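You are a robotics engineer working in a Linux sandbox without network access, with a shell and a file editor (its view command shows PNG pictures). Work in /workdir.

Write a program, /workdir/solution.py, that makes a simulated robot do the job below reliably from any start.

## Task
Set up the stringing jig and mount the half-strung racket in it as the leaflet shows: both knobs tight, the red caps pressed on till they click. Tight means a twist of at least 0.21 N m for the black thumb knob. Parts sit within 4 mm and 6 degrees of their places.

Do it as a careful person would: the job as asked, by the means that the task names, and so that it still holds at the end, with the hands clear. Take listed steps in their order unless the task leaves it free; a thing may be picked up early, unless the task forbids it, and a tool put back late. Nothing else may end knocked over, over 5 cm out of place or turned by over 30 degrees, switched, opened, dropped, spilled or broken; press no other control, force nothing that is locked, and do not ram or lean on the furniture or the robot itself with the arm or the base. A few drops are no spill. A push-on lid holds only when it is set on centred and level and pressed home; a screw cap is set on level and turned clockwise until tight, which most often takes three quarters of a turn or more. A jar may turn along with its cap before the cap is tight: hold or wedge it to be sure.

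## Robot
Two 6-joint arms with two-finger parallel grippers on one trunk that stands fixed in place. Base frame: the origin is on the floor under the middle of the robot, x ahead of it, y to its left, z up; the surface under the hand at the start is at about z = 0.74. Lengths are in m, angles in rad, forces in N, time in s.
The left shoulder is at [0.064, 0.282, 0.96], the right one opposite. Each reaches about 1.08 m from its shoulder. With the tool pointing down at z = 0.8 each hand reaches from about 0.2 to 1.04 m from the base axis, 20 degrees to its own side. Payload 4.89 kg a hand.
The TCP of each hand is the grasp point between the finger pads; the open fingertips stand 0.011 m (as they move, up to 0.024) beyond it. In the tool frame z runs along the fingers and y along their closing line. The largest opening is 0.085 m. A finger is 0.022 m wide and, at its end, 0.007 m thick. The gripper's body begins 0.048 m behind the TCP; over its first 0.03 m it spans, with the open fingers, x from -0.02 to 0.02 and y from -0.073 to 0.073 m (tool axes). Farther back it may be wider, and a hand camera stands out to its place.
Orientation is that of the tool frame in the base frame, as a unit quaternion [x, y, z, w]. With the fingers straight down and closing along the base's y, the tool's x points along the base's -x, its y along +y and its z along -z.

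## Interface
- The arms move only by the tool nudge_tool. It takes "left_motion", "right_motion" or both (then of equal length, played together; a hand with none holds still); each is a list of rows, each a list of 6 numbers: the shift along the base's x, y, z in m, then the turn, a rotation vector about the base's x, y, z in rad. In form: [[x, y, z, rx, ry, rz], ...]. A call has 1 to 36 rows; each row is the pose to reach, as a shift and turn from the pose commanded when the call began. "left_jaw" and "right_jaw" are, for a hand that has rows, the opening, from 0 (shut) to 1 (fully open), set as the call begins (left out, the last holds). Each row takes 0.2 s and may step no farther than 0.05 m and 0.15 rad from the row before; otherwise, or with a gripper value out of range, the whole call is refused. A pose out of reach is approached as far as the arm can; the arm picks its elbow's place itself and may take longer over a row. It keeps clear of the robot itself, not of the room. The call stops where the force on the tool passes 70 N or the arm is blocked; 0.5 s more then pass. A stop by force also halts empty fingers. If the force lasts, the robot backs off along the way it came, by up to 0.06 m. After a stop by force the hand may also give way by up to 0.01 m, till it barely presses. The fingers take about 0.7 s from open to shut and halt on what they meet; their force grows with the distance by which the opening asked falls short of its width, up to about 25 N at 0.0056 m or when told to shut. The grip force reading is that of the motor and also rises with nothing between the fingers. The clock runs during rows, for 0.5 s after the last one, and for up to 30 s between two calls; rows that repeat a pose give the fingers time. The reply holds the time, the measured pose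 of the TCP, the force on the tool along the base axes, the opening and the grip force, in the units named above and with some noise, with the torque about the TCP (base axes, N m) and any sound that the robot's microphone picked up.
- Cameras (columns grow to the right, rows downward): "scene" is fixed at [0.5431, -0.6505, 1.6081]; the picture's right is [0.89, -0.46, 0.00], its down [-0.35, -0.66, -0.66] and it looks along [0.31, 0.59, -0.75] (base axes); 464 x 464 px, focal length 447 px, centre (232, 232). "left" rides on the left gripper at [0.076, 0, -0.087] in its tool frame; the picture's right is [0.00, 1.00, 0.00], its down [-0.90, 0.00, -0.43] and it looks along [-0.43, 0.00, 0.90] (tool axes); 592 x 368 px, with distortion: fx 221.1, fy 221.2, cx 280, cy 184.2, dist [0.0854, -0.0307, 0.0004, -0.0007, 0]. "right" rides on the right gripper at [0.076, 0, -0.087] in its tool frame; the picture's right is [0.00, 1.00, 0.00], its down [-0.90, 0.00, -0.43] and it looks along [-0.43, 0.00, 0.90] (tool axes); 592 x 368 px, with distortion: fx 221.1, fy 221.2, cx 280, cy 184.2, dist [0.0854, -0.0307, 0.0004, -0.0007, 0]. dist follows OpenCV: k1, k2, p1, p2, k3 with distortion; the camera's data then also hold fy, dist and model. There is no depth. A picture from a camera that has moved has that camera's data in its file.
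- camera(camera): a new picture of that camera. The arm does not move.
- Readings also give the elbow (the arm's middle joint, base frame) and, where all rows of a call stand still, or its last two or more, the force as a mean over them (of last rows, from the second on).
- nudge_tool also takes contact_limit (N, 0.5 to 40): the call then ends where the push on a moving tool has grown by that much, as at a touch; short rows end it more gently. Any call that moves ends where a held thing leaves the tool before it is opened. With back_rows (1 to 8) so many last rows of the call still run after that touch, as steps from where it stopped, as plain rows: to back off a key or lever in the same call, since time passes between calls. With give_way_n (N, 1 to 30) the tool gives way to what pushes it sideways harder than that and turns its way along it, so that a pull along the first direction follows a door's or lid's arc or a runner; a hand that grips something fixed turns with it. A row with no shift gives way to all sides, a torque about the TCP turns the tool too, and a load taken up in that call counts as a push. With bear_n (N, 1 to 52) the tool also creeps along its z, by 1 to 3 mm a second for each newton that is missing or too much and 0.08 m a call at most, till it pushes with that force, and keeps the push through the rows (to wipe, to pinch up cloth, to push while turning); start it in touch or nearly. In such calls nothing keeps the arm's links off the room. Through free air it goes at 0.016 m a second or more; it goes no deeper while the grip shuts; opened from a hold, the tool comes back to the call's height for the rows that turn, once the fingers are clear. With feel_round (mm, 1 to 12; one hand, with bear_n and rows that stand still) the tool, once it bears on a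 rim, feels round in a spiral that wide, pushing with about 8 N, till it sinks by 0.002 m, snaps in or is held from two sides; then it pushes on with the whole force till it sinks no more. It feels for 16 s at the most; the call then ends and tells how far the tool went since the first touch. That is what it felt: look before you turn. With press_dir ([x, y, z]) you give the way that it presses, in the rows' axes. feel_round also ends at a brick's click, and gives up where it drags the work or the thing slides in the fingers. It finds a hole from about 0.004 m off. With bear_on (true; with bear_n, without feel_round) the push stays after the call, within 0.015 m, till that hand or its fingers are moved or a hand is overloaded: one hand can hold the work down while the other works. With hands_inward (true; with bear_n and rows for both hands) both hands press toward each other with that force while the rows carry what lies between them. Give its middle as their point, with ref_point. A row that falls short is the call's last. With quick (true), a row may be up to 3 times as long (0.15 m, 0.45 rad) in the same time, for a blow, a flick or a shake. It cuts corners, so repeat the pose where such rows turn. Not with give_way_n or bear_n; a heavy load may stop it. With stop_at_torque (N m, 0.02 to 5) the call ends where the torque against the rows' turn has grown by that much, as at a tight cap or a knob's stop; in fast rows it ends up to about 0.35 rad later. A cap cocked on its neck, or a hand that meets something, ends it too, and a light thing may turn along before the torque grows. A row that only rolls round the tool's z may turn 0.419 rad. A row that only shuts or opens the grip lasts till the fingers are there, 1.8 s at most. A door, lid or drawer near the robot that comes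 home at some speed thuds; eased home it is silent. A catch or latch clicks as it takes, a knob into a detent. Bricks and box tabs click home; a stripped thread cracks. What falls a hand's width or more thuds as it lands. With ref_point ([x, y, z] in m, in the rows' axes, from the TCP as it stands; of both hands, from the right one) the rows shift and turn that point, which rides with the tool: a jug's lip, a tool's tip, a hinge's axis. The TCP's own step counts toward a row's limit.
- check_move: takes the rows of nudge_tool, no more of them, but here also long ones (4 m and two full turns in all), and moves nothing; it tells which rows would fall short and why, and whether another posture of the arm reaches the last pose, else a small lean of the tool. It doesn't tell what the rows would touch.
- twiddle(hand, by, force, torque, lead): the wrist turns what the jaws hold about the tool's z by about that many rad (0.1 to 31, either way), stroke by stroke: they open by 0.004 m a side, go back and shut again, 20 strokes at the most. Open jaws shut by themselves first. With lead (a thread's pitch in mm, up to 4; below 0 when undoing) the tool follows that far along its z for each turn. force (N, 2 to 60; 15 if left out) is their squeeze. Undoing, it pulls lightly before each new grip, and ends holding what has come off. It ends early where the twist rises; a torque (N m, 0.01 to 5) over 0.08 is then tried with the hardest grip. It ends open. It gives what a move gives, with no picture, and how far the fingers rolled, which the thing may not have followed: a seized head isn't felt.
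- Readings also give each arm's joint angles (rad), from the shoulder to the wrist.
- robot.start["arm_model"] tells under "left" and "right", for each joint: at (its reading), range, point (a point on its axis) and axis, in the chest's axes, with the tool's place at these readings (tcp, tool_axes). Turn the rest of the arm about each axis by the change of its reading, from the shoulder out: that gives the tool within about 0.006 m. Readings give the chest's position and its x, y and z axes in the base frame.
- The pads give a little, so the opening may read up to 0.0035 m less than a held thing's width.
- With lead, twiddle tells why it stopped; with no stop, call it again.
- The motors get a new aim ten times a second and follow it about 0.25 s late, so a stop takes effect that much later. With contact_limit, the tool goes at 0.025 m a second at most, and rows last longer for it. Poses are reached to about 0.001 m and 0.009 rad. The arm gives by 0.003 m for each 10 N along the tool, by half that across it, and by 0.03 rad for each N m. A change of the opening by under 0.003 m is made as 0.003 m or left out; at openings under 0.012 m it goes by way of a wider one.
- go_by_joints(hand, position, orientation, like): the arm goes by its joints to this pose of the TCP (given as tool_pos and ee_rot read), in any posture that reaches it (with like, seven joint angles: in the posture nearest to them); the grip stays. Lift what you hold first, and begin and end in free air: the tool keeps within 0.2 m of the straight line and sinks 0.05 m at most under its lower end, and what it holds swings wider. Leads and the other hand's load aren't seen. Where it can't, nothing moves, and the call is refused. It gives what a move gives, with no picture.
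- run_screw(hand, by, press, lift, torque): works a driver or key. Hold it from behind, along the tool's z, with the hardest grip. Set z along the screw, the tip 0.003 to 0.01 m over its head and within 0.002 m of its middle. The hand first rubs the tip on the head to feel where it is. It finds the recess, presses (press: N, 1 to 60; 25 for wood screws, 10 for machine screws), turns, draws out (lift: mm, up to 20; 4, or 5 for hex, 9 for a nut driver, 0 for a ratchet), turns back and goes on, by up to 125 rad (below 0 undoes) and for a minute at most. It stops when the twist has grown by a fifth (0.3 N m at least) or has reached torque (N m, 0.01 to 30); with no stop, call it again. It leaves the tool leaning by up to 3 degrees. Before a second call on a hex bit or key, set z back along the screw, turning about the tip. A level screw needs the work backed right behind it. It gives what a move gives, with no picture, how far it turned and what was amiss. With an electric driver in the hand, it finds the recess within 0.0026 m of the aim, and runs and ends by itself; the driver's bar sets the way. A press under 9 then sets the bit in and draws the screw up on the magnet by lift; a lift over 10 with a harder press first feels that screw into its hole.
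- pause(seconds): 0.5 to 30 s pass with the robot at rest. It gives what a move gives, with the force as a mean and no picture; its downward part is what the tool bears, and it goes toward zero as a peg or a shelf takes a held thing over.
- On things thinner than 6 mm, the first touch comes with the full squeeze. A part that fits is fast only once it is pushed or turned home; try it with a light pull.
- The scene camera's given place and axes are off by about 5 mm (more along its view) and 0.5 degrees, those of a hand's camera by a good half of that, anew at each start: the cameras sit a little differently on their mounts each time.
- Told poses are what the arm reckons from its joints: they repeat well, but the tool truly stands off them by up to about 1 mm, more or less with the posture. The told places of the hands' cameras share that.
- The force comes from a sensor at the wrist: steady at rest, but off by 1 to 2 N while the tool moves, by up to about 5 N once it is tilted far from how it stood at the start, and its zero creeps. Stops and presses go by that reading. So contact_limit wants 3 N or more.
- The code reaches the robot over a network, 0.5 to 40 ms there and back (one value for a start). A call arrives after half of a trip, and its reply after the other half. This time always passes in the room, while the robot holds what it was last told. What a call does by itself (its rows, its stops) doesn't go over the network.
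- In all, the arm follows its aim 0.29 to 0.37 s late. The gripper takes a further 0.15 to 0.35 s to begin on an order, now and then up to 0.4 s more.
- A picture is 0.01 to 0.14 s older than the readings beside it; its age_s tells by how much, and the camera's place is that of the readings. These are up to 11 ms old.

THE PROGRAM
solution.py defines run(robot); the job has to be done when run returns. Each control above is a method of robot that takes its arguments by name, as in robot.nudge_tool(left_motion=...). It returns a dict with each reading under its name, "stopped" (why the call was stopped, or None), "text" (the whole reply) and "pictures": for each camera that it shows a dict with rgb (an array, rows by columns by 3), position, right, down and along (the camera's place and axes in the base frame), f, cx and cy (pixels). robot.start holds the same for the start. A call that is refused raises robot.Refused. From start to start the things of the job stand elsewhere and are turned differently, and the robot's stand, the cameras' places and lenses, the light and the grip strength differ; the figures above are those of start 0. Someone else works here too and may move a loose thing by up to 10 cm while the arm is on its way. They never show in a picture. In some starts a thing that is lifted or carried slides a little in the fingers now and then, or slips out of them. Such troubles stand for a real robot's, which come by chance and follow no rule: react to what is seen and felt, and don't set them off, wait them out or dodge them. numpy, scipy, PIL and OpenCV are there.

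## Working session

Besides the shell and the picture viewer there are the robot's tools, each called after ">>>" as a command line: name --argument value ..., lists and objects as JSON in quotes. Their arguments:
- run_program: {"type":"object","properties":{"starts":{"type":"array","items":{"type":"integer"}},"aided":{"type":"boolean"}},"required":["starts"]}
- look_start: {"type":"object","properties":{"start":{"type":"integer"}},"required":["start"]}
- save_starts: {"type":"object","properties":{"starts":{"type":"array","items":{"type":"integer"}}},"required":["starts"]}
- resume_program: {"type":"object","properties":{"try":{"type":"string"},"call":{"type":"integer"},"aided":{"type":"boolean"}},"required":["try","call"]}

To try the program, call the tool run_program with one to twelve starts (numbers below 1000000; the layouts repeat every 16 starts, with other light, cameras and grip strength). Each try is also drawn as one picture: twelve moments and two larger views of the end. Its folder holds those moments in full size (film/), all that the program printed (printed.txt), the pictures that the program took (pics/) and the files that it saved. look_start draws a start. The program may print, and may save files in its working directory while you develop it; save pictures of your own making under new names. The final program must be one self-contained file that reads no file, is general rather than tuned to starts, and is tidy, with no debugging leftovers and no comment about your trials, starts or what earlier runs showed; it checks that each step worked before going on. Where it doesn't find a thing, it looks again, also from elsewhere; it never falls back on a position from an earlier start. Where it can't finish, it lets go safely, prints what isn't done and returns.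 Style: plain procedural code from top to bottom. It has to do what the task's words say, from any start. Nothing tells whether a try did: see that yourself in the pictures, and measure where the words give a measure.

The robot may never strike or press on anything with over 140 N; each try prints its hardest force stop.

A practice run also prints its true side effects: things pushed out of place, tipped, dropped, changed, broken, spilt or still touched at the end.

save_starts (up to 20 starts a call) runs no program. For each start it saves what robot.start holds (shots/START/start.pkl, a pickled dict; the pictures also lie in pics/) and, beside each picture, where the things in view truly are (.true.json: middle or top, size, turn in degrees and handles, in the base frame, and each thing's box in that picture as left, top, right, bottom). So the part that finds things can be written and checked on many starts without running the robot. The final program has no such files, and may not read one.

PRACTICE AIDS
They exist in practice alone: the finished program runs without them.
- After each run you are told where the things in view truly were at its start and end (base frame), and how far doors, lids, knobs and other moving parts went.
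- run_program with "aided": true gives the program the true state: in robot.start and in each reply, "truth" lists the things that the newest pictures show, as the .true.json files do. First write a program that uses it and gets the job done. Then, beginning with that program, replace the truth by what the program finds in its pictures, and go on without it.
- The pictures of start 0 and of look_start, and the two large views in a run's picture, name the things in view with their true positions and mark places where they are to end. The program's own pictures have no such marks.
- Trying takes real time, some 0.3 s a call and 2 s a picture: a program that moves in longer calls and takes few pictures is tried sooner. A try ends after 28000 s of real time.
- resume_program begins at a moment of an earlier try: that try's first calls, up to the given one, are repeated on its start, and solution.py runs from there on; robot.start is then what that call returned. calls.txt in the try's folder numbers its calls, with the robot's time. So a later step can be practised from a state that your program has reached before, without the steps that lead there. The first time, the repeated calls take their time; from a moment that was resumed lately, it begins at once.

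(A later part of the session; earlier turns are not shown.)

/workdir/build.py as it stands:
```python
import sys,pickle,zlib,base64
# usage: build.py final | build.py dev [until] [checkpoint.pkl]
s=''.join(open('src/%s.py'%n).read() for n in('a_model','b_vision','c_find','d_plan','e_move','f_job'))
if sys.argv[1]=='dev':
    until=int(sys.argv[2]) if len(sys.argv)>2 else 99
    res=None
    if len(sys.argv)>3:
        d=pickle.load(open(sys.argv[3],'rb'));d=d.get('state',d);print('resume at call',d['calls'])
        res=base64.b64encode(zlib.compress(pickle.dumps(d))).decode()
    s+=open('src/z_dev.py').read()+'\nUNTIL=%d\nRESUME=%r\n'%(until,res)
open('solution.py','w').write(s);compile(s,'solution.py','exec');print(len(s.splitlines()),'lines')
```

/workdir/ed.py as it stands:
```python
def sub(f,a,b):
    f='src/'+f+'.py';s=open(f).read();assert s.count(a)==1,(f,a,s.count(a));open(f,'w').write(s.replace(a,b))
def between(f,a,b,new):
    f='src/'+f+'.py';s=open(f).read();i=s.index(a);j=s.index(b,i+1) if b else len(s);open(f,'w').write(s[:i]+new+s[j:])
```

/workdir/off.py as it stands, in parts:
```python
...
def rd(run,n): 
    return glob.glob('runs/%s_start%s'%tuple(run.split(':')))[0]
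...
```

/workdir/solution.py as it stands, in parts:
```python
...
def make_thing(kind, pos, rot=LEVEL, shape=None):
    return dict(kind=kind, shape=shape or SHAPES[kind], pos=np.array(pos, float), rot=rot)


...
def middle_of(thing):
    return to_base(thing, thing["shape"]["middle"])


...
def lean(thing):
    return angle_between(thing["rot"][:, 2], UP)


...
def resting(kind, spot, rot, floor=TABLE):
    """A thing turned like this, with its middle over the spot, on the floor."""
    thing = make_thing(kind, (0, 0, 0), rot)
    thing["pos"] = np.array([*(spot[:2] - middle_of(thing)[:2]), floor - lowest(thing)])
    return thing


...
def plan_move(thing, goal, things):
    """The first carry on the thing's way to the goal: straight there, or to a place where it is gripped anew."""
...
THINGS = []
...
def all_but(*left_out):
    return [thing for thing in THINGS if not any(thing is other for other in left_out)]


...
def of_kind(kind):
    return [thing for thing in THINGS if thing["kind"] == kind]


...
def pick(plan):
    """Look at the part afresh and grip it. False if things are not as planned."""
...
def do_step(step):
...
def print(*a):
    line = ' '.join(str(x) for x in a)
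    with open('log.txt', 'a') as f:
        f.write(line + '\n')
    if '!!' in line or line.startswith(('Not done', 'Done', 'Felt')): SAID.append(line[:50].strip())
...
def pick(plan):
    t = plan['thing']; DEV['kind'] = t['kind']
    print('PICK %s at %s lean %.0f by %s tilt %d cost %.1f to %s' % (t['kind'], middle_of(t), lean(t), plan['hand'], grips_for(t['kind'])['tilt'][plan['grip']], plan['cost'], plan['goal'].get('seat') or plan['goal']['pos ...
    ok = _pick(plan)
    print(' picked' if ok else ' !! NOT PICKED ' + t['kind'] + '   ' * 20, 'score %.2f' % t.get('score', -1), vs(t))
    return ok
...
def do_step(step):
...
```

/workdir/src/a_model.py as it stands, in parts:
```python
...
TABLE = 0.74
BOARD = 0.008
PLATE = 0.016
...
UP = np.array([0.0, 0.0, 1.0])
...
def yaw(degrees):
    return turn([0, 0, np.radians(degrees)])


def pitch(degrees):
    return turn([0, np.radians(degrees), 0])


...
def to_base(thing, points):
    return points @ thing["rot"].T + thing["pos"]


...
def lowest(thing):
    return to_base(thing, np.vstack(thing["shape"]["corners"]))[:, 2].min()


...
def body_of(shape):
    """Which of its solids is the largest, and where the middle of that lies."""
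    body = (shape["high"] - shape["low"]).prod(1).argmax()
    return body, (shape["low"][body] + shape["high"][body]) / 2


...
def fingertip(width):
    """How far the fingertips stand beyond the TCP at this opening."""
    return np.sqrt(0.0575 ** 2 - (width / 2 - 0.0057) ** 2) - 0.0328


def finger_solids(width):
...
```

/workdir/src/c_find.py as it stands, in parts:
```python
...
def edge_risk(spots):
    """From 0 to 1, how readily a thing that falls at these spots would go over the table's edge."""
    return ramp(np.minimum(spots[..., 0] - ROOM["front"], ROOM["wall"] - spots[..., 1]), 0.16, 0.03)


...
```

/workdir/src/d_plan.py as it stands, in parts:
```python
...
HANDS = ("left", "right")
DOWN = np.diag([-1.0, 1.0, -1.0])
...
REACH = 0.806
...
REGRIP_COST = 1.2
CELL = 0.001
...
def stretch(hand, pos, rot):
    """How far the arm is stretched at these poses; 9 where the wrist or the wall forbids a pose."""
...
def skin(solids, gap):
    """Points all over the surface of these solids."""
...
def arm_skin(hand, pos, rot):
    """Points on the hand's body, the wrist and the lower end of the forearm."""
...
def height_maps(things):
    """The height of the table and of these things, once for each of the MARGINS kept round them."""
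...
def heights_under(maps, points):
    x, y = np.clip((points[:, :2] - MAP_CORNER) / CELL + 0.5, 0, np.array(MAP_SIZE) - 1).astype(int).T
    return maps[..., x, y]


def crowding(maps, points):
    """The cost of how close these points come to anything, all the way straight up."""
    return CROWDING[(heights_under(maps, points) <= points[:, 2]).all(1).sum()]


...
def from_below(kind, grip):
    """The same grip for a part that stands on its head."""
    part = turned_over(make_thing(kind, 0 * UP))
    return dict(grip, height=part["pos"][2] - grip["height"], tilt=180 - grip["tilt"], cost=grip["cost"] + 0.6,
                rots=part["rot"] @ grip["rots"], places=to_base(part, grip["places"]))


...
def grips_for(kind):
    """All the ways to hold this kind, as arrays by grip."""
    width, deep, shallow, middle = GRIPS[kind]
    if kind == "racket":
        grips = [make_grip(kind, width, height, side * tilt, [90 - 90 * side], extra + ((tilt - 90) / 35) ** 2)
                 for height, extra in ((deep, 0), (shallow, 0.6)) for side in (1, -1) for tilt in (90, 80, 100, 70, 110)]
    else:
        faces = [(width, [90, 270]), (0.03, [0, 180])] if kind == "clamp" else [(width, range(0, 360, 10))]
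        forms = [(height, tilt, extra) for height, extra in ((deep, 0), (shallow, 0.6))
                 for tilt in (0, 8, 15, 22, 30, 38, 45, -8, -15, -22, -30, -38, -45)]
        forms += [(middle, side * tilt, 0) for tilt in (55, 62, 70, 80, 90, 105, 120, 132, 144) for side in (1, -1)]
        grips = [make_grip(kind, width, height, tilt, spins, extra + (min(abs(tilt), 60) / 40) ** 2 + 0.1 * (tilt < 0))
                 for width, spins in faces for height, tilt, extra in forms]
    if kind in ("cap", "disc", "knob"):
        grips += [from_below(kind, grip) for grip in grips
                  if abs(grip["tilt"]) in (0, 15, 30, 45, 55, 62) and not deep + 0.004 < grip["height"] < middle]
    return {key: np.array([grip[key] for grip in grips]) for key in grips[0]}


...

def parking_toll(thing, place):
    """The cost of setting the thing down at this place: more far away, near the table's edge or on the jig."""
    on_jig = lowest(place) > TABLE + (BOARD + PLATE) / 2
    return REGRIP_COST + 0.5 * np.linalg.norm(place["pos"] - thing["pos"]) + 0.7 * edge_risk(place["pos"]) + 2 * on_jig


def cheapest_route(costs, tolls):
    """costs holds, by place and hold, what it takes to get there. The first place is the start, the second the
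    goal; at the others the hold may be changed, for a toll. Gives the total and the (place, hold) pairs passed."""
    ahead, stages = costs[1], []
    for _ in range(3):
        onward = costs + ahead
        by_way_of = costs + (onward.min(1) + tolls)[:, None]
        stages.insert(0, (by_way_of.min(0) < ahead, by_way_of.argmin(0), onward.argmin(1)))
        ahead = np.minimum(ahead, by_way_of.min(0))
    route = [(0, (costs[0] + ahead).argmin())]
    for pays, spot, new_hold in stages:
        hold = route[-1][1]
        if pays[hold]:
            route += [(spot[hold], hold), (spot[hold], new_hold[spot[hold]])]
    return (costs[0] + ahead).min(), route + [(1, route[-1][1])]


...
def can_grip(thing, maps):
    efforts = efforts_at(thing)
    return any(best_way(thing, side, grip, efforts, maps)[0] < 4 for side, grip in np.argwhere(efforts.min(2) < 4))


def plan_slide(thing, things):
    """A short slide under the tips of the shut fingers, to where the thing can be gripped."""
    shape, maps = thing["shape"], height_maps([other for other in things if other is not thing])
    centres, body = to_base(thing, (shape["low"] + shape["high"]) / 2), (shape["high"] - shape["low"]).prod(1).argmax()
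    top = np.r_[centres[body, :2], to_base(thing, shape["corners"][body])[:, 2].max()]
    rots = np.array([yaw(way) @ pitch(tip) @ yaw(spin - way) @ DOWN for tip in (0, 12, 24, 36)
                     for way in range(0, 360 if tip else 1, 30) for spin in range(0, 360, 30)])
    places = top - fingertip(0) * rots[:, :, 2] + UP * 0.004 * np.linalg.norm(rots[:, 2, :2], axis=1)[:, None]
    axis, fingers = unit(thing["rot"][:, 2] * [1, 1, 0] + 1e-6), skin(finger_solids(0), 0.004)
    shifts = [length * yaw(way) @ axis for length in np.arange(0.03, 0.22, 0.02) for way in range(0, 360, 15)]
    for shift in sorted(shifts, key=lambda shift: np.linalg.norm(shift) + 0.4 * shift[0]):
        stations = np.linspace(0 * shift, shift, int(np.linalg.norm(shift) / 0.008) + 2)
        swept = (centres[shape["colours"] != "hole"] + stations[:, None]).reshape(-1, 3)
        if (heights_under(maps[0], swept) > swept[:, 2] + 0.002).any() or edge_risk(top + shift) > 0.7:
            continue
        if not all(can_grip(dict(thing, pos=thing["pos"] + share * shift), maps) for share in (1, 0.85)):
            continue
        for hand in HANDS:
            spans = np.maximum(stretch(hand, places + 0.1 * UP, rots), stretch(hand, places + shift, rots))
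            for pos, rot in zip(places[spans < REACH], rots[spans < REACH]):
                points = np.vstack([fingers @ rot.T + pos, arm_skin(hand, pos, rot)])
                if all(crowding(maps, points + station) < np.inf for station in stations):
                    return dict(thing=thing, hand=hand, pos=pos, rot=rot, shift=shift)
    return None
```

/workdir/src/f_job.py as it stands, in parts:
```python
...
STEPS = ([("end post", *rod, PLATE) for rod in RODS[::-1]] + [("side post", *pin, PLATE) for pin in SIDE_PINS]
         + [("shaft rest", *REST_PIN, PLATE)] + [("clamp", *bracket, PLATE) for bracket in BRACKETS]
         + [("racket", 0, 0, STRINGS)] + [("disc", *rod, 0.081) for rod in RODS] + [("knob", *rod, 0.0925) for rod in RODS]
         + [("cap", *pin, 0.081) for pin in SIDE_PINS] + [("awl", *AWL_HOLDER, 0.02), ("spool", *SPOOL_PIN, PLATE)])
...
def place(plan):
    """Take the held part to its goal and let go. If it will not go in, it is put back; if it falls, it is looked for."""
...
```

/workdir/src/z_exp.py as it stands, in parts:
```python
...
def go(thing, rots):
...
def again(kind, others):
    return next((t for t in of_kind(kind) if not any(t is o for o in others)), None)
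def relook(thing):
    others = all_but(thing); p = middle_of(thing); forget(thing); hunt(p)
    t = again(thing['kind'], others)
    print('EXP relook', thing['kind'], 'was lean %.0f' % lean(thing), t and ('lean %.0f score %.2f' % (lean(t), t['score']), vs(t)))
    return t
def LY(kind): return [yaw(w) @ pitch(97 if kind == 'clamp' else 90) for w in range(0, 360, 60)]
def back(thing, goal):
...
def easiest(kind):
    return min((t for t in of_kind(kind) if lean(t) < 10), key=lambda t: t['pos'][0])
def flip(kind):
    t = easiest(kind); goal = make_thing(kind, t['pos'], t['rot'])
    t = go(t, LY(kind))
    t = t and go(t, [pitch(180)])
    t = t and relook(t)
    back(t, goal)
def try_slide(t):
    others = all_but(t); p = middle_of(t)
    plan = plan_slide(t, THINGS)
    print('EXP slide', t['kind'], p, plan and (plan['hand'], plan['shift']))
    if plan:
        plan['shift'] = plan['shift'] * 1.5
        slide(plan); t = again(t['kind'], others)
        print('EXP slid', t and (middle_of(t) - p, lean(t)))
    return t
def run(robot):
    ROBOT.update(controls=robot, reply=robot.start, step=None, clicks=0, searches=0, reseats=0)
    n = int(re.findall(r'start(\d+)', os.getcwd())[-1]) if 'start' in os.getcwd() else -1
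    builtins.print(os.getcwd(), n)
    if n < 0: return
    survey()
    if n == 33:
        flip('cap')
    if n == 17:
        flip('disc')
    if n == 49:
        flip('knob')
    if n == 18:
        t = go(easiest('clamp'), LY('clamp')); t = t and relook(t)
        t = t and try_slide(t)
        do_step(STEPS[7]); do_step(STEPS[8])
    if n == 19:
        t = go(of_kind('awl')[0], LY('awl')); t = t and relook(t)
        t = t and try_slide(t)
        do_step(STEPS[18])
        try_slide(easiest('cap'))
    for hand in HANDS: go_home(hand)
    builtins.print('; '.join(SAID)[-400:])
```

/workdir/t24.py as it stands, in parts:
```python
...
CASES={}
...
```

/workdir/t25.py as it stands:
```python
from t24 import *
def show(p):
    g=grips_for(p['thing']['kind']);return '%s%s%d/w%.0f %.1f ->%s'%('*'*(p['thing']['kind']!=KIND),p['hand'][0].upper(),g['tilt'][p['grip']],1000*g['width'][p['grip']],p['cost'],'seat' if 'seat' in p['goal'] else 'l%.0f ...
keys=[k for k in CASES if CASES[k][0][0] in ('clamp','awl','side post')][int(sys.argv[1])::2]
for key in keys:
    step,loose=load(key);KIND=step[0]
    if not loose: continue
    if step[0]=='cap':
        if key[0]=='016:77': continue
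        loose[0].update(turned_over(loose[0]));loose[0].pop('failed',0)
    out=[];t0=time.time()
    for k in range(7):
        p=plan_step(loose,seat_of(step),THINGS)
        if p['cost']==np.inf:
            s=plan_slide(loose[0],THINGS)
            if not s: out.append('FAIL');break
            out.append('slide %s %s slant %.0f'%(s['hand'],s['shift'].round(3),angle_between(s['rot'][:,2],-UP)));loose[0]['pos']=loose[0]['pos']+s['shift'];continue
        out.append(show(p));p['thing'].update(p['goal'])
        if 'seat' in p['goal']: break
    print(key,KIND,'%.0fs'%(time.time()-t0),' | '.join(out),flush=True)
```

```bash
cd /workdir && python - <<'E'
from ed import *
sub('d_plan','''        grips += [from_below(kind, grip) for grip in grips
                  if abs(grip["tilt"]) in (0, 15, 30, 45, 55, 62) and not deep + 0.004 < grip["height"] < middle]
''','''        grips += [from_below(kind, grip) for grip in grips if abs(grip["tilt"]) in (0, 15, 30, 45, 55)]
''')
between('d_plan','def parking_toll','def cheapest_route','''def parking_toll(thing, place):
    """The cost of setting the thing down at this place: more far away, on the jig, or where it may roll off the table."""
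    on_jig = lowest(place) > TABLE + (BOARD + PLATE) / 2
    risk = edge_risk(place["pos"]) * (0.7 + 1.5 * abs(place["rot"][1, 2]))
    return REGRIP_COST + 0.5 * np.linalg.norm(place["pos"] - thing["pos"]) + risk + 2 * on_jig


''')
between('d_plan','def plan_slide',None,'''def slide_hold(top, stations, maps):
    """A hand and a pose that set its shut fingertips on this point and leave it free to pass the stations."""
    rots = np.array([yaw(way) @ pitch(tip) @ yaw(spin - way) @ DOWN for tip in (0, 12, 24, 36)
                     for way in range(0, 360 if tip else 1, 30) for spin in range(0, 360, 30)])
    places = top - fingertip(0) * rots[:, :, 2] + UP * 0.004 * np.linalg.norm(rots[:, 2, :2], axis=1)[:, None]
    fingers = skin(finger_solids(0), 0.004)
    for hand in HANDS:
        reachable = np.maximum(stretch(hand, places + 0.1 * UP, rots), stretch(hand, places + stations[-1], rots)) < REACH
        for pos, rot in zip(places[reachable], rots[reachable]):
            points = np.vstack([fingers @ rot.T + pos, arm_skin(hand, pos, rot)])
            if all(crowding(maps, points + station) < np.inf for station in stations):
                return dict(hand=hand, pos=pos, rot=rot)
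    return None


def plan_slide(thing, things):
    """A slide under the shut fingertips to where the thing can be gripped, or at least has more room."""
    shape, maps = thing["shape"], height_maps([other for other in things if other is not thing])
    centres, body = to_base(thing, (shape["low"] + shape["high"]) / 2), body_of(shape)[0]
    top = np.r_[centres[body, :2], to_base(thing, shape["corners"][body])[:, 2].max()]
    centres, axis = centres[shape["colours"] != "hole"], thing["rot"][:, 2]
    room = np.minimum(ndimage.distance_transform_edt(maps[0] < lowest(thing) + 0.003) * CELL, 0.04)
    rolls = shape["round"][body] and abs(axis[2]) < 0.5

    def cost(shift):
        return (0.3 * np.linalg.norm(shift) + 0.4 * shift[0] + 0.1 * edge_risk(top + shift)
                + rolls * np.linalg.norm(np.cross(shift, axis)) - 2 * heights_under(room, centres + shift).min())

    plans, heading = [], np.degrees(np.arctan2(axis[1], axis[0]))
    shifts = [length * yaw(heading + way)[:, 0] for length in np.arange(0.03, 0.22, 0.02) for way in range(0, 360, 15)]
    for shift in sorted(shifts, key=cost):
        stations = np.linspace(0 * shift, shift, int(np.linalg.norm(shift) / 0.008) + 2)
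        swept = (centres + stations[:, None]).reshape(-1, 3)
        free = (heights_under(maps[0], swept) < swept[:, 2] + 0.002).all() and edge_risk(top + shift) < 0.7
        hold = slide_hold(top, stations, maps) if free and len(plans) < 25 else None
        if hold:
            plans.append(dict(hold, thing=thing, shift=shift))
            if can_grip(dict(thing, pos=thing["pos"] + shift), maps):
                return plans[-1]
    return plans[0] if plans else None
''')
E
cat >> t24.py <<'E'
CASES['017:18',8]=(STEPS[8],rd('017:18',0)+'/cp09.pkl',0)
E
(timeout 560 python t25.py 0 > v/t25.txt 2>&1 &); timeout 560 python t25.py 1; sleep 20; cat v/t25.txt
```

```text
('016:67', 18) awl 16s slide left [-0.168  0.025  0.   ] slant 0 | L-70/w15 3.7 ->seat
('016:77', 5) side post 9s FAIL
('017:18', 8) clamp 45s slide left [-0.013  0.027  0.   ] slant 0 | slide left [-0.002 -0.03   0.   ] slant 0 | slide left [0.002 0.03  0.   ] slant 0 | slide left [-0.002 -0.03   0.   ] slant 0 | slide left [0.002 0.03  0.   ] slant 0 | slide left [-0.002 -0.03   0.   ] slant 0 | slide left [0.002 0.03  0.   ] slant 0
('016:65', 8) clamp 27s slide left [-0.093 -0.058  0.   ] slant 12 | slide left [-0.066  0.061  0.   ] slant 12 | R-120/w30 9.7 ->l97@0.74,-0.28,0.748 | L55/w30 4.5 ->l0@0.76,-0.24,0.748 | R8/w30 0.4 ->seat
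('016:72', 8) clamp 23s slide left [-0.181  0.057  0.   ] slant 12 | L144/w30 8.8 ->l97@0.74,-0.36,0.748 | R55/w30 4.2 ->l0@0.77,-0.32,0.748 | R8/w30 0.4 ->seat
('016:77', 18) awl 27s slide left [-0.029 -0.007  0.   ] slant 12 | slide left [-0.19   0.005  0.   ] slant 0 | L70/w15 3.2 ->seat
```

```bash
cd /workdir && python - <<'E'
s=open('src/z_exp.py').read()
a=s.index('def flip(kind)');b=s.index('def try_slide')
s=s[:a]+'''def flip(kind):
    global parking_postures
    t = easiest(kind); goal = make_thing(kind, t['pos'], t['rot'])
    if kind == 'disc':
        t = go(t, [yaw(w) @ pitch(115) for w in range(0, 360, 60)])
    else:
        keep = parking_postures
        head = dict(resting(kind, middle_of(t), pitch(180), lowest(t)))
        for _ in range(4):
            if t is None or lean(t) > 150: break
            parking_postures = lambda t: LY(kind)
            others = all_but(t); plan = plan_move(t, dict(head), THINGS)
            parking_postures = keep
            print('EXP over', plan['cost'])
            if plan['cost'] == np.inf: break
            if pick(plan): place(plan)
            t = again(kind, others)
    t = t and relook(t)
    back(t, goal)
'''+s[b:]
s=s.replace('''        t = t and try_slide(t)
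        do_step(STEPS[7])''','''        do_step(STEPS[7])''')
s=s.replace('''        t = go(of_kind('awl')[0], LY('awl')); t = t and relook(t)
        t = t and try_slide(t)
        do_step(STEPS[18])
        try_slide(easiest('cap'))
''','''        t = go(easiest('side post'), LY('side post'))
        t = t and try_slide(t)
        try_slide(easiest('cap'))
''')
s=s.replace("plan['shift'] = plan['shift'] * 1.5","pass")
open('src/z_exp.py','w').write(s)
E
python build.py dev && cat src/z_exp.py >> solution.py && python -c "compile(open('solution.py').read(),'s','exec')"; (python t11.py 012:32 009:19 013:36 012:37 012:38 012:39 013:42 013:44 013:45 013:46 014:58 014:62 014:63 014:64 014:70 014:73 > v/t11.txt 2>&1 &)
```

```text
2015 lines
```

>>> run_program --starts '[33,17,49,18,19]' --aided true

```text
start 33: the program ran to its end; ended at 295 s after 118 calls; force stops 0; side effects: none; picture: runs/018_start33/film.png
truly, at the start (base frame, m): stringing jig base middle [0.858, -0.011, 0.793], turned -90.0 degrees; silver end post middle [0.768, -0.215, 0.78], turned -90.0 degrees; white clamp disc middle [0.979, 0.547, 0.754], turned 57.0 degrees; silver end post middle [0.863, -0.362, 0.772], turned 157.0 degrees; white clamp disc middle [0.958, 0.453, 0.754], turned -90.0 degrees; blue side post middle [0.708, -0.206, 0.787], turned -90.0 degrees; blue side post middle [0.708, -0.262, 0.787], turned -90.0 degrees; blue side post middle [0.708, -0.318, 0.787], turned -90.0 degrees; blue side post middle [0.708, -0.374, 0.787], turned -90.0 degrees; brass string clamp middle [0.633, -0.224, 0.777], turned 70.0 degrees; brass string clamp middle [0.651, -0.3, 0.777], turned -90.0 degrees; green shaft rest middle [0.765, -0.351, 0.776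], turned -177.0 degrees; purple string spool middle [0.996, 0.356, 0.759], turned 2.0 degrees; yellow setting awl middle [0.955, 0.305, 0.801], turned -90.0 degrees; half-strung racket middle [0.685, 0.19, 0.751], turned -7.0 degrees; black thumb knob middle [0.934, 0.372, 0.76], turned -18.0 degrees
truly, at the end (base frame, m): stringing jig base middle [0.858, -0.011, 0.793], turned -90.0 degrees; silver end post middle [0.768, -0.215, 0.78], turned -90.0 degrees; white clamp disc middle [0.979, 0.547, 0.754], turned 57.0 degrees; silver end post middle [0.863, -0.362, 0.772], turned 157.0 degrees; white clamp disc middle [0.958, 0.453, 0.754], turned -90.0 degrees; blue side post middle [0.708, -0.206, 0.787], turned -90.0 degrees; blue side post middle [0.708, -0.262, 0.787], turned -90.0 degrees; blue side post middle [0.708, -0.318, 0.787], turned -90.0 degrees; blue side post middle [0.708, -0.374, 0.787], turned -90.0 degrees; brass string clamp middle [0.633, -0.224, 0.777], turned 70.0 degrees; brass string clamp middle [0.651, -0.3, 0.777], turned -90.0 degrees; green shaft rest middle [0.765, -0.351, 0.776], turned -177.0 degrees; purple string spool middle [0.996, 0.356, 0.759], turned 2.0 degrees; yellow setting awl middle [0.955, 0.305, 0.801], turned -90.0 degrees; half-strung racket middle [0.685, 0.19, 0.751], turned -7.0 degrees; black thumb knob middle [0.934, 0.372, 0.76], turned -18.0 degrees
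/workdir/runs/018_start33 33
!! HUNT cap

start 17: the program ran to its end; ended at 135 s after 49 calls; force stops 0; side effects: none; picture: runs/018_start17/film.png
truly, at the start (base frame, m): stringing jig base middle [0.858, -0.011, 0.793], turned -90.0 degrees; silver end post middle [0.768, -0.215, 0.78], turned -90.0 degrees; white clamp disc middle [0.979, 0.547, 0.754], turned 57.0 degrees; silver end post middle [0.863, -0.362, 0.772], turned 157.0 degrees; white clamp disc middle [0.958, 0.453, 0.754], turned -90.0 degrees; blue side post middle [0.708, -0.206, 0.787], turned -90.0 degrees; blue side post middle [0.708, -0.262, 0.787], turned -90.0 degrees; blue side post middle [0.708, -0.318, 0.787], turned -90.0 degrees; blue side post middle [0.708, -0.374, 0.787], turned -90.0 degrees; brass string clamp middle [0.633, -0.224, 0.777], turned 70.0 degrees; brass string clamp middle [0.651, -0.3, 0.777], turned -90.0 degrees; green shaft rest middle [0.765, -0.351, 0.776], turned -177.0 degrees; purple string spool middle [0.996, 0.356, 0.759], turned 2.0 degrees; yellow setting awl middle [0.955, 0.305, 0.801], turned -90.0 degrees; half-strung racket middle [0.685, 0.19, 0.751], turned -7.0 degrees; black thumb knob middle [0.934, 0.372, 0.76], turned -18.0 degrees
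truly, at the end (base frame, m): stringing jig base middle [0.858, -0.011, 0.793], turned -90.0 degrees; silver end post middle [0.768, -0.215, 0.78], turned -90.0 degrees; white clamp disc middle [0.979, 0.547, 0.754], turned 57.0 degrees; silver end post middle [0.863, -0.362, 0.772], turned 157.0 degrees; white clamp disc middle [0.958, 0.453, 0.754], turned -90.0 degrees; blue side post middle [0.708, -0.206, 0.787], turned -90.0 degrees; blue side post middle [0.708, -0.262, 0.787], turned -90.0 degrees; blue side post middle [0.708, -0.318, 0.787], turned -90.0 degrees; blue side post middle [0.708, -0.374, 0.787], turned -90.0 degrees; brass string clamp middle [0.633, -0.224, 0.777], turned 70.0 degrees; brass string clamp middle [0.651, -0.3, 0.777], turned -90.0 degrees; green shaft rest middle [0.765, -0.351, 0.776], turned -177.0 degrees; purple string spool middle [0.996, 0.356, 0.759], turned 2.0 degrees; yellow setting awl middle [0.955, 0.305, 0.801], turned -90.0 degrees; half-strung racket middle [0.685, 0.19, 0.751], turned -7.0 degrees; black thumb knob middle [0.934, 0.372, 0.76], turned -18.0 degrees
/workdir/runs/018_start17 17
!! HUNT disc

start 49: the program ran to its end; ended at 431 s after 158 calls; force stops 0; side effects: none; picture: runs/018_start49/film.png
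truly, at the start (base frame, m): stringing jig base middle [0.858, -0.011, 0.793], turned -90.0 degrees; silver end post middle [0.768, -0.215, 0.78], turned -90.0 degrees; white clamp disc middle [0.979, 0.547, 0.754], turned 57.0 degrees; silver end post middle [0.863, -0.362, 0.772], turned 157.0 degrees; white clamp disc middle [0.958, 0.453, 0.754], turned -90.0 degrees; blue side post middle [0.708, -0.206, 0.787], turned -90.0 degrees; blue side post middle [0.708, -0.262, 0.787], turned -90.0 degrees; blue side post middle [0.708, -0.318, 0.787], turned -90.0 degrees; blue side post middle [0.708, -0.374, 0.787], turned -90.0 degrees; brass string clamp middle [0.633, -0.224, 0.777], turned 70.0 degrees; brass string clamp middle [0.651, -0.3, 0.777], turned -90.0 degrees; green shaft rest middle [0.765, -0.351, 0.776], turned -177.0 degrees; purple string spool middle [0.996, 0.356, 0.759], turned 2.0 degrees; yellow setting awl middle [0.955, 0.305, 0.801], turned -90.0 degrees; half-strung racket middle [0.685, 0.19, 0.751], turned -7.0 degrees; black thumb knob middle [0.934, 0.372, 0.76], turned -18.0 degrees
truly, at the end (base frame, m): stringing jig base middle [0.858, -0.011, 0.793], turned -90.0 degrees; silver end post middle [0.768, -0.215, 0.78], turned -90.0 degrees; white clamp disc middle [0.979, 0.547, 0.754], turned 57.0 degrees; silver end post middle [0.863, -0.362, 0.772], turned 157.0 degrees; white clamp disc middle [0.958, 0.453, 0.754], turned -90.0 degrees; blue side post middle [0.708, -0.206, 0.787], turned -90.0 degrees; blue side post middle [0.708, -0.262, 0.787], turned -90.0 degrees; blue side post middle [0.708, -0.318, 0.787], turned -90.0 degrees; blue side post middle [0.708, -0.374, 0.787], turned -90.0 degrees; brass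 string clamp middle [0.633, -0.224, 0.777], turned 70.0 degrees; brass string clamp middle [0.651, -0.3, 0.777], turned -90.0 degrees; green shaft rest middle [0.765, -0.351, 0.776], turned -177.0 degrees; purple string spool middle [0.996, 0.356, 0.759], turned 2.0 degrees; yellow setting awl middle [0.955, 0.305, 0.801], turned -90.0 degrees; half-strung racket middle [0.685, 0.19, 0.751], turned -7.0 degrees; black thumb knob middle [0.934, 0.372, 0.76], turned -18.0 degrees
/workdir/runs/018_start49 49
!! HUNT knob; !! NOT PLACED knob no truth near; !! HUNT knob; !! NOT PICKED knob; !! HUNT knob; !! NOT PICKED knob

start 18: the program ran to its end; ended at 348 s after 140 calls; force stops 0; side effects: none; picture: runs/018_start18/film.png
truly, at the start (base frame, m): stringing jig base middle [0.858, -0.011, 0.793], turned -90.0 degrees; silver end post middle [0.768, -0.215, 0.78], turned -90.0 degrees; white clamp disc middle [0.958, 0.529, 0.754], turned -90.0 degrees; silver end post middle [0.861, -0.314, 0.772], turned 59.0 degrees; white clamp disc middle [0.958, 0.453, 0.754], turned -90.0 degrees; blue side post middle [0.708, -0.206, 0.787], turned -90.0 degrees; blue side post middle [0.708, -0.262, 0.787], turned -90.0 degrees; blue side post middle [0.708, -0.318, 0.787], turned -90.0 degrees; blue side post middle [0.711, -0.364, 0.787], turned 101.0 degrees; brass string clamp middle [0.651, -0.22, 0.777], turned -90.0 degrees; brass string clamp middle [0.651, -0.3, 0.777], turned -90.0 degrees; green shaft rest middle [0.768, -0.365, 0.776], turned -90.0 degrees; purple string spool middle [0.891, 0.315, 0.761], turned 96.0 degrees; yellow setting awl middle [0.955, 0.305, 0.801], turned -90.0 degrees; half-strung racket middle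 [0.685, 0.19, 0.751], turned -7.0 degrees; black thumb knob middle [0.955, 0.377, 0.76], turned 180.0 degrees
truly, at the end (base frame, m): stringing jig base middle [0.858, -0.011, 0.793], turned -90.0 degrees; silver end post middle [0.768, -0.215, 0.78], turned -90.0 degrees; white clamp disc middle [0.958, 0.529, 0.754], turned -90.0 degrees; silver end post middle [0.861, -0.314, 0.772], turned 59.0 degrees; white clamp disc middle [0.958, 0.453, 0.754], turned -90.0 degrees; blue side post middle [0.708, -0.206, 0.787], turned -90.0 degrees; blue side post middle [0.708, -0.262, 0.787], turned -90.0 degrees; blue side post middle [0.708, -0.318, 0.787], turned -90.0 degrees; blue side post middle [0.711, -0.364, 0.787], turned 101.0 degrees; brass string clamp middle [0.836, 0.07, 0.785], turned -90.0 degrees; brass string clamp middle [0.88, 0.001, 0.785], turned -90.0 degrees; green shaft rest middle [0.768, -0.365, 0.776], turned -90.0 degrees; purple string spool middle [0.891, 0.315, 0.761], turned 96.0 degrees; yellow setting awl middle [0.955, 0.305, 0.801], turned -90.0 degrees; half-strung racket middle [0.685, 0.19, 0.751], turned -7.0 degrees; black thumb knob middle [0.955, 0.377, 0.76], turned 180.0 degrees
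/workdir/runs/018_start18 18
!! HUNT clamp

start 19: the program ran to its end; ended at 234 s after 86 calls; force stops 0; side effects: none; picture: runs/018_start19/film.png
truly, at the start (base frame, m): stringing jig base middle [0.858, -0.011, 0.793], turned -90.0 degrees; silver end post middle [0.768, -0.215, 0.78], turned -90.0 degrees; white clamp disc middle [0.958, 0.529, 0.754], turned -90.0 degrees; silver end post middle [0.846, -0.349, 0.772], turned -42.0 degrees; white clamp disc middle [0.93, 0.434, 0.754], turned 29.0 degrees; blue side post middle [0.712, -0.185, 0.787], turned 174.0 degrees; blue side post middle [0.708, -0.262, 0.787], turned -90.0 degrees; blue side post middle [0.631, -0.274, 0.787], turned 157.0 degrees; blue side post middle [0.708, -0.34, 0.787], turned -89.0 degrees; brass string clamp middle [0.651, -0.22, 0.777], turned -90.0 degrees; brass string clamp middle [0.612, -0.337, 0.774], turned -177.0 degrees; green shaft rest middle [0.781, -0.354, 0.776], turned 17.0 degrees; purple string spool middle [0.873, 0.305, 0.761], turned -90.0 degrees; yellow setting awl middle [0.955, 0.305, 0.801], turned -90.0 degrees; half-strung racket middle [0.685, 0.19, 0.751], turned -7.0 degrees; black thumb knob middle [0.986, 0.368, 0.76], turned -122.0 degrees
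truly, at the end (base frame, m): stringing jig base middle [0.858, -0.011, 0.793], turned -90.0 degrees; silver end post middle [0.768, -0.215, 0.78], turned -90.0 degrees; white clamp disc middle [0.958, 0.529, 0.754], turned -90.0 degrees; silver end post middle [0.846, -0.349, 0.772], turned -42.0 degrees; white clamp disc middle [0.93, 0.434, 0.754], turned 29.0 degrees; blue side post middle [0.712, -0.185, 0.787], turned 174.0 degrees; blue side post middle [0.708, -0.262, 0.787], turned -90.0 degrees; blue side post middle [0.695, -0.502, 0.754], turned -90.0 degrees; blue side post middle [0.708, -0.34, 0.787], turned -89.0 degrees; brass string clamp middle [0.651, -0.22, 0.777], turned -90.0 degrees; brass string clamp middle [0.612, -0.337, 0.774], turned -177.0 degrees; green shaft rest middle [0.781, -0.354, 0.776], turned 17.0 degrees; purple string spool middle [0.873, 0.305, 0.761], turned -90.0 degrees; yellow setting awl middle [0.955, 0.305, 0.801], turned -90.0 degrees; half-strung racket middle [0.685, 0.19, 0.751], turned -7.0 degrees; black thumb knob middle [0.986, 0.368, 0.76], turned -122.0 degrees
/workdir/runs/018_start19 19
!! HUNT side post; !! HUNT cap
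```

```bash
cd /workdir; for s in 33 17 49 18 19; do echo "== $s"; grep -E "^(EXP|PICK|!!| picked| placed| !!)" runs/018_start$s/log.txt | sed 's/  */ /g' | cut -c1-170; done; cat v/t11.txt
```

```text
== 33
EXP over 6.643770770956302
PICK cap at [ 0.6428 -0.368 0.7569] lean 0 by right tilt 62 cost 6.6 to [ 0.7295 -0.474 0.7548]
 picked score 0.60 
 placed 
EXP over 2.175809508970514
PICK cap at [ 0.7387 -0.4757 0.7548] lean 90 by right tilt 150 cost 2.2 to [ 0.6428 -0.368 0.7654]
 picked score 0.83 
 placed 
!! HUNT cap [ 0.6423 -0.3687 0.7569]
EXP relook cap was lean 180 ('lean 180 score 0.59', '')
EXP back 6.643904942676507
PICK cap at [ 0.6424 -0.3688 0.7569] lean 180 by right tilt 150 cost 6.6 to [ 0.7295 -0.474 0.7548]
 picked score 0.60 
 placed 
EXP back 3.1199800888403098
PICK cap at [ 0.7377 -0.4757 0.7548] lean 90 by right tilt 62 cost 3.1 to [ 0.6428 -0.368 0.7483]
 picked score 0.82 
 placed 
EXP end cap 0.0
== 17
EXP go disc inf
!! HUNT disc [0.9597 0.4524 0.754 ]
EXP relook disc was lean 0 ('lean 0 score 0.63', 'err [ 1.5 -0.5 0. ] tilt 0.0/0')
EXP end disc 0.0
== 49
EXP over 6.900607398937495
PICK knob at [0.9052 0.2982 0.7597] lean 0 by left tilt -45 cost 6.9 to [0.7143 0.396 0.7666]
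 picked score 0.66 no truth near
!! HUNT knob [0.702 0.396 0.7666]
 !! NOT PLACED knob no truth near
EXP over 6.388669768583212
PICK knob at [0.7135 0.3973 0.7602] lean 33 by left tilt -45 cost 6.4 to [0.7143 0.396 0.7666]
 picked score 0.51 no truth near
 placed no truth near
EXP over 2.907325511223476
PICK knob at [0.6996 0.3985 0.7666] lean 90 by left tilt 135 cost 2.9 to [0.9052 0.2982 0.772 ]
!! HUNT knob [0.6996 0.3985 0.7666]
 !! NOT PICKED knob score 0.42 no truth near
EXP over 4.6112522140304195
PICK knob at [0.7027 0.3979 0.7636] lean 90 by left tilt 135 cost 4.6 to [0.9052 0.2982 0.772 ]
 picked score 0.47 no truth near
 placed no truth near
!! HUNT knob [0.9063 0.2973 0.7597]
EXP relook knob was lean 180 ('lean 180 score 0.40', 'no truth near')
EXP back 6.900978834674353
PICK knob at [0.9068 0.2973 0.7597] lean 180 by left tilt 135 cost 6.9 to [0.7143 0.396 0.7666]
 picked score 0.38 no truth near
 placed no truth near
EXP back 2.543914975791359
PICK knob at [0.7052 0.3965 0.7666] lean 90 by left tilt -45 cost 2.5 to [0.9052 0.2982 0.7473]
 !! NOT PICKED knob score 0.56 no truth near
EXP back 3.801892559122878
PICK knob at [0.7032 0.3961 0.7636] lean 90 by left tilt -55 cost 3.8 to [0.9052 0.2982 0.7473]
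 picked score 0.51 no truth near
 placed no truth near
EXP end knob 0.0
== 18
EXP go clamp 2.746755161380209
PICK clamp at [ 0.6504 -0.3003 0.777 ] lean 0 by right tilt 55 cost 2.7 to [ 0.7944 -0.0069 0.7697]
 picked score 0.63 err [-1.4 -0.3 0. ] tilt 0.0/0
 placed err [-1. 0.1 0.2] tilt 97.0/98
!! HUNT clamp [0.779 0.0181 0.7662]
EXP relook clamp was lean 97 ('lean 97 score 0.41', 'err [ 0.3 -0.5 -0.4] tilt 97.1/98')
PICK clamp at [ 0.6507 -0.2196 0.777 ] lean 0 by left tilt 8 cost 0.2 to ('clamp', -0.022, 0.035, 0.016)
 picked score 0.55 err [ 0.5 -0.4 0. ] tilt 0.0/0
 placed err [ 0.4 0.8 -0. ] tilt 0.0/0
PICK clamp at [0.7803 0.0175 0.7656] lean 97 by right tilt -105 cost 8.9 to [ 0.9588 -0.426 0.7537]
 picked score 0.53 err [-0.4 -0.6 1.6] tilt 97.8/98
 placed err [-1.5 -2. 0.2] tilt 97.0/98
PICK clamp at [ 0.9295 -0.427 0.7502] lean 97 by right tilt -55 cost 4.6 to [ 0.738 -0.138 0.74 ]
 picked score 0.59 err [-2.1 -0.6 0.2] tilt 97.0/98
 placed err [1.8 0.4 0. ] tilt 0.0/0
PICK clamp at [ 0.7398 -0.1386 0.769 ] lean 0 by left tilt 8 cost 0.5 to ('clamp', 0.022, -0.035, 0.016)
 picked score 0.60 err [1.1 0.1 0. ] tilt 0.0/0
 placed err [ 0.2 -0.2 -0. ] tilt 0.0/0
== 19
EXP go side post 1.7980572900741714
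PICK side post at [ 0.6308 -0.2747 0.7877] lean 0 by right tilt -38 cost 1.8 to [ 0.7053 -0.51 0.7537]
 picked score 0.75 err [ 0.5 -1.7 0.7] tilt 0.0/0
 placed err [-1.5 -0.8 -0.3] tilt 90.0/90
EXP slide side post [ 0.6655 -0.5098 0.7537] ('right', array([0.029 , 0.0077, 0. ]))
!! HUNT side post [ 0.6944 -0.5021 0.7537]
EXP slid (array([ 0.03 , 0.0064, -0. ]), np.float64(90.00000000099598))
EXP slide cap [0.8856 0.5384 0.7568] ('left', array([-0.0275, -0.0644, -0. ]))
!! HUNT cap [0.858 0.4741 0.7568]
EXP slid (array([ 0.0006, 0.0014, -0. ]), np.float64(0.0))
012:32 131s  side post s60q l90 | end post s51q l90 | side post s41q l0
009:19 87s  
013:36 210s  side post s73q l90 | side post s67q l90
012:37 69s  
012:38 76s  shaft rest s57q l87 | BAD clamp s49 l1 e3 t0 | BAD clamp s48 l2 e3 t0
012:39 80s  shaft rest s66q l87 | knob s56q l90
013:42 71s  side post s69q l90 | knob s58q l90
013:44 62s  knob s57q l90
013:45 63s  
013:46 67s  side post s62q l90 | knob s52q l90
014:58 63s  side post s63q l90 | knob s56q l90
014:62 85s  side post s61q l90 | knob s58q l90 | side post s40q l0
```

```bash
cd /workdir && awk '/EXP slide/{on=1} on' runs/018_start19/log.txt | grep -v "miss\|snap" | sed 's/  */ /g' | cut -c1-260 | head -40; awk '/EXP slide cap/{on=1} on' runs/017_start19/log.txt | grep -v "miss\|snap" | sed 's/  */ /g' | cut -c1-260 | head -8
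```

```text
EXP slide side post [ 0.6655 -0.5098 0.7537] ('right', array([0.029 , 0.0077, 0. ]))
 #59 t153 nudge r n14 {'right_jaw': 0.0} -> [ 0.6781 -0.5095 0.8978] w0.0000 F[-0.7 -0.1 -0.2] T[ 0.03 -0.1 -0.02] 
 #60 t155 nudge r n7 -> [ 0.6765 -0.5098 0.8039] w0.0000 F[-0.6 0.2 0.1] T[-0.03 -0.09 0. ] 
 #61 t157 nudge r n12 {'contact_limit': 3} -> [ 0.6765 -0.5097 0.7915] w0.0000 F[-1.1 -0.4 0.9] T[ 0.06 -0.12 0.01] stopped in row 10 (right hand): TOUCH
 #62 t165 nudge r n36 {'bear_n': 5} -> [ 0.7052 -0.5023 0.7913] w0.0000 F[-2.5 -1.2 5.1] T[ 0.03 -0.1 -0.02] 
 #63 t167 nudge r n7 -> [ 0.7057 -0.5023 0.8967] w0.0000 F[-0.2 -0.4 -0.6] T[ 0.06 -0.04 -0.02] 
!! HUNT side post [ 0.6944 -0.5021 0.7537]
 #64 t171 nudge r n12 {'right_jaw': 1.0} -> [ 0.6344 -0.5619 0.9196] w0.0853 F[0. 0.2 0.1] T[-0.02 -0.01 0.01] 
 #66 t175 nudge r n14 {'right_jaw': 1.0} -> [ 0.7445 -0.5618 0.9201] w0.0853 F[-0.4 0.2 0.2] T[-0.03 -0.07 -0.01] 
 #68 t179 nudge r n16 {'right_jaw': 1.0} -> [ 0.7442 -0.442 0.9204] w0.0853 F[ 0.1 -0.5 0. ] T[0.07 0.01 0. ] 
 #70 t183 nudge r n15 {'right_jaw': 1.0} -> [ 0.6343 -0.4427 0.9197] w0.0853 F[0. 0.1 0.3] T[-0.01 0. 0. ] 
 shown side post 0.72 views 3.3 lean 0.0 err [-0.2 -1. 0.7] tilt 0.0/0
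 after hunt {}
EXP slid (array([ 0.03 , 0.0064, -0. ]), np.float64(90.00000000099598))
EXP slide cap [0.8856 0.5384 0.7568] ('left', array([-0.0275, -0.0644, -0. ]))
 #72 t194 nudge r n9 -> [ 0.4207 -0.36 1.0599] w0.0853 F[-0.1 0.4 -0.4] T[-0.05 -0.02 -0.02] 
 #73 t197 nudge l n14 {'left_jaw': 0.0} -> [0.8804 0.5297 0.9114] w0.0000 F[-0.9 -0.7 0.3] T[ 0.08 -0.09 -0.01] 
 #74 t199 nudge l n8 -> [0.8807 0.5299 0.8018] w0.0000 F[-1.3 -0.7 0.2] T[ 0.09 -0.15 -0.03] 
 #75 t202 nudge l n12 {'contact_limit': 3} -> [0.8808 0.5299 0.7898] w0.0000 F[-0.5 -0.5 1.9] T[ 0.06 -0.06 -0.01] stopped in row 9 (left hand): TOUCH
 #76 t210 nudge l n36 {'bear_n': 5} -> [0.8539 0.4663 0.7719] w0.0000 F[0.8 3. 5.9] T[ 0.1 -0.01 -0.03] 
 #77 t212 nudge l n9 -> [0.8533 0.4548 0.9094] w0.0000 F[-0.7 -0.2 -1.3] T[ 0.09 -0.11 -0.04] 
!! HUNT cap [0.858 0.4741 0.7568]
 #78 t215 nudge l n11 {'left_jaw': 1.0} -> [0.7983 0.4143 0.9203] w0.0853 F[-0.6 0.3 -0.1] T[-0.04 -0.07 0. ] 
 #80 t219 nudge l n15 {'left_jaw': 1.0} -> [0.9076 0.4137 0.9199] w0.0853 F[-1. -0.2 -0.6] T[ 0.03 -0.12 0. ] 
 #82 t224 nudge l n16 {'left_jaw': 1.0} -> [0.8894 0.5024 0.9159] w0.0853 F[-0.6 -0.3 0.1] T[ 0.04 -0.08 -0.01] 
 #84 t228 nudge l n14 {'left_jaw': 1.0} -> [0.7794 0.5012 0.9161] w0.0853 F[-0.2 -0.4 -0.2] T[ 0.06 -0.02 0.01] 
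 after hunt {}
EXP slid (array([ 0.0006, 0.0014, -0. ]), np.float64(0.0))
 #86 t234 nudge l n12 -> [0.4203 0.3599 1.0597] w0.0853 F[ 0.3 0.3 -0.8] T[-0.04 0.06 -0.01] 
EXP slide cap [0.8857 0.5382 0.7568] ('left', array([-0.0245, 0. , 0.0173]))
 #95 t245 nudge l n18 {'left_jaw': 0.0} -> [0.8809 0.5296 0.9111] w0.0000 F[-0.8 -0.7 -0.3] T[ 0.1 -0.1 0. ] 
 #96 t247 nudge l n8 -> [0.8807 0.53 0.8018] w0.0000 F[-0.8 -0.4 0.5] T[ 0.02 -0.08 -0.02] 
 #97 t249 nudge l n12 {'contact_limit': 3} -> [0.8803 0.5298 0.7896] w0.0000 F[-0.3 0. 2.4] T[ 0.02 -0.03 -0.01] stopped in row 10 (left hand): TOUCH
 #98 t257 nudge l n36 {'bear_n': 5} -> [0.8439 0.5302 0.7818] w0.0000 F[-0.4 -0.7 0. ] T[ 0.09 -0.02 0.02] 
 #99 t260 nudge l n9 -> [0.8448 0.519 0.9118] w0.0000 F[-0.8 -0.4 -1. ] T[ 0.09 -0.13 -0.04] 
!! HUNT cap [0.849 0.5382 0.7828]
 #100 t263 nudge l n10 {'left_jaw': 1.0} -> [0.771 0.4719 0.9192] w0.0853 F[-0.3 0.5 -0.7] T[-0.08 -0.02 -0.01] 
```

```bash
cd /workdir && python build.py final && python - <<'E'
import re,ast
s=open('solution.py').read()
t=ast.parse(s)
names=[n.name for n in t.body if isinstance(n,ast.FunctionDef)]+[x.id for n in t.body if isinstance(n,ast.Assign) for x in n.targets if isinstance(x,ast.Name)]
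print('unused',[n for n in names if len(re.findall(r'\b%s\b'%n,s))<2])
print('dups',[n for n in set(names) if names.count(n)>1])
import glob
for f in sorted(glob.glob('src/[a-f]_*.py')):
    for i,l in enumerate(open(f)):
        if len(l.rstrip())>120: print(f[4:5],i+1,len(l.rstrip()),l.rstrip())
# shadowed function names
fn=set(n.name for n in t.body if isinstance(n,ast.FunctionDef))
for n in t.body:
    if isinstance(n,ast.FunctionDef):
        loc={x.id for x in ast.walk(n) if isinstance(x,ast.Name) and isinstance(x.ctx,ast.Store)}|{a.arg for a in n.args.args}
        if loc&fn: print('shadow',n.name,loc&fn)
        used={x.id for x in ast.walk(n) if isinstance(x,ast.Name) and isinstance(x.ctx,ast.Load)}
        if loc-used-{'_'}: print('unused local',n.name,loc-used-{'_'})
E
python -m pyflakes solution.py 2>&1 | head; cat v/t11.txt | tail -4
```

```text
1872 lines
unused ['run']
dups []
b 247 123             (on if name else off).extend(colour_map(shot, name or PARTS[thing["kind"]][1]).ravel()[index[colours == name]])
c 140 122     """Points over the table or a raised racket where the colour of this kind gathers unexplained, the likeliest first."""
c 200 121     circles = to_base(thing, UP * level + ring(0 * UP, 1, 0.2)[0] * (radius + np.arange(-3, 6, 2)[:, None, None] / 1000))
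d 88 122     return np.vstack([BODY_SKIN @ rot.T + pos] + [point + 0.062 * BALL for point in (joint, inner, (inner + forearm) / 2)]
d 149 121                  for height, extra in ((deep, 0), (shallow, 0.6)) for side in (1, -1) for tilt in (90, 80, 100, 70, 110)]
d 180 121         span = np.maximum(stretch(hand, pos, rot), stretch(hand, pos + UP * max(0, TRAVEL - lowest(thing)), rot) - 0.004)
d 181 131         efforts.append(np.where(span > REACH, np.inf, common + 0.1 * abs(roll_of(hand, pos, rot)) + 0.3 * ramp(span, 0.77, REACH)))
d 204 121     """Upright; for a thing that is not, also lying or on its head. A disc is set on its edge so that it tips upright."""
d 220 127         footprint = cv2.dilate(cv2.fillConvexPoly(np.zeros((25, 25), np.uint8), cv2.convexHull(cells.copy()), 1), pool[:3, :3])
d 233 122     """The cost of setting the thing down at this place: more far away, on the jig, or where it may roll off the table."""
d 329 122         reachable = np.maximum(stretch(hand, places + 0.1 * UP, rots), stretch(hand, places + stations[-1], rots)) < REACH
e 157 123     return risks.sum() + risks[0] * (places[0, 2] - height(hand)) / 0.02 + 99 * (stretch(hand, places, rots) > REACH).sum()
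e 182 121     """A picture of the point, with the camera turned by spin (degrees) about it. The tool leans as little as it must."""
f 207 123          + [("racket", 0, 0, STRINGS)] + [("disc", *rod, 0.081) for rod in RODS] + [("knob", *rod, 0.0925) for rod in RODS]
f 378 121     """Take the held part to its goal and let go. If it will not go in, it is put back; if it falls, it is looked for."""
unused local make_shape {'colour'}
unused local scan {'count', 'score'}
shadow top_view {'height'}
shadow find_slabs {'height'}
shadow seeds {'height'}
shadow make_grip {'height'}
shadow grips_for {'height'}
shadow parking_toll {'place'}
shadow cheapest_route {'route'}
shadow plan_by {'route', 'place'}
shadow check_load {'slide'}
python3.13: No module named pyflakes
013:46 67s  side post s62q l90 | knob s52q l90
014:58 63s  side post s63q l90 | knob s56q l90
014:62 85s  side post s61q l90 | knob s58q l90 | side post s40q l0
014:63 57s  knob s54q l90
```

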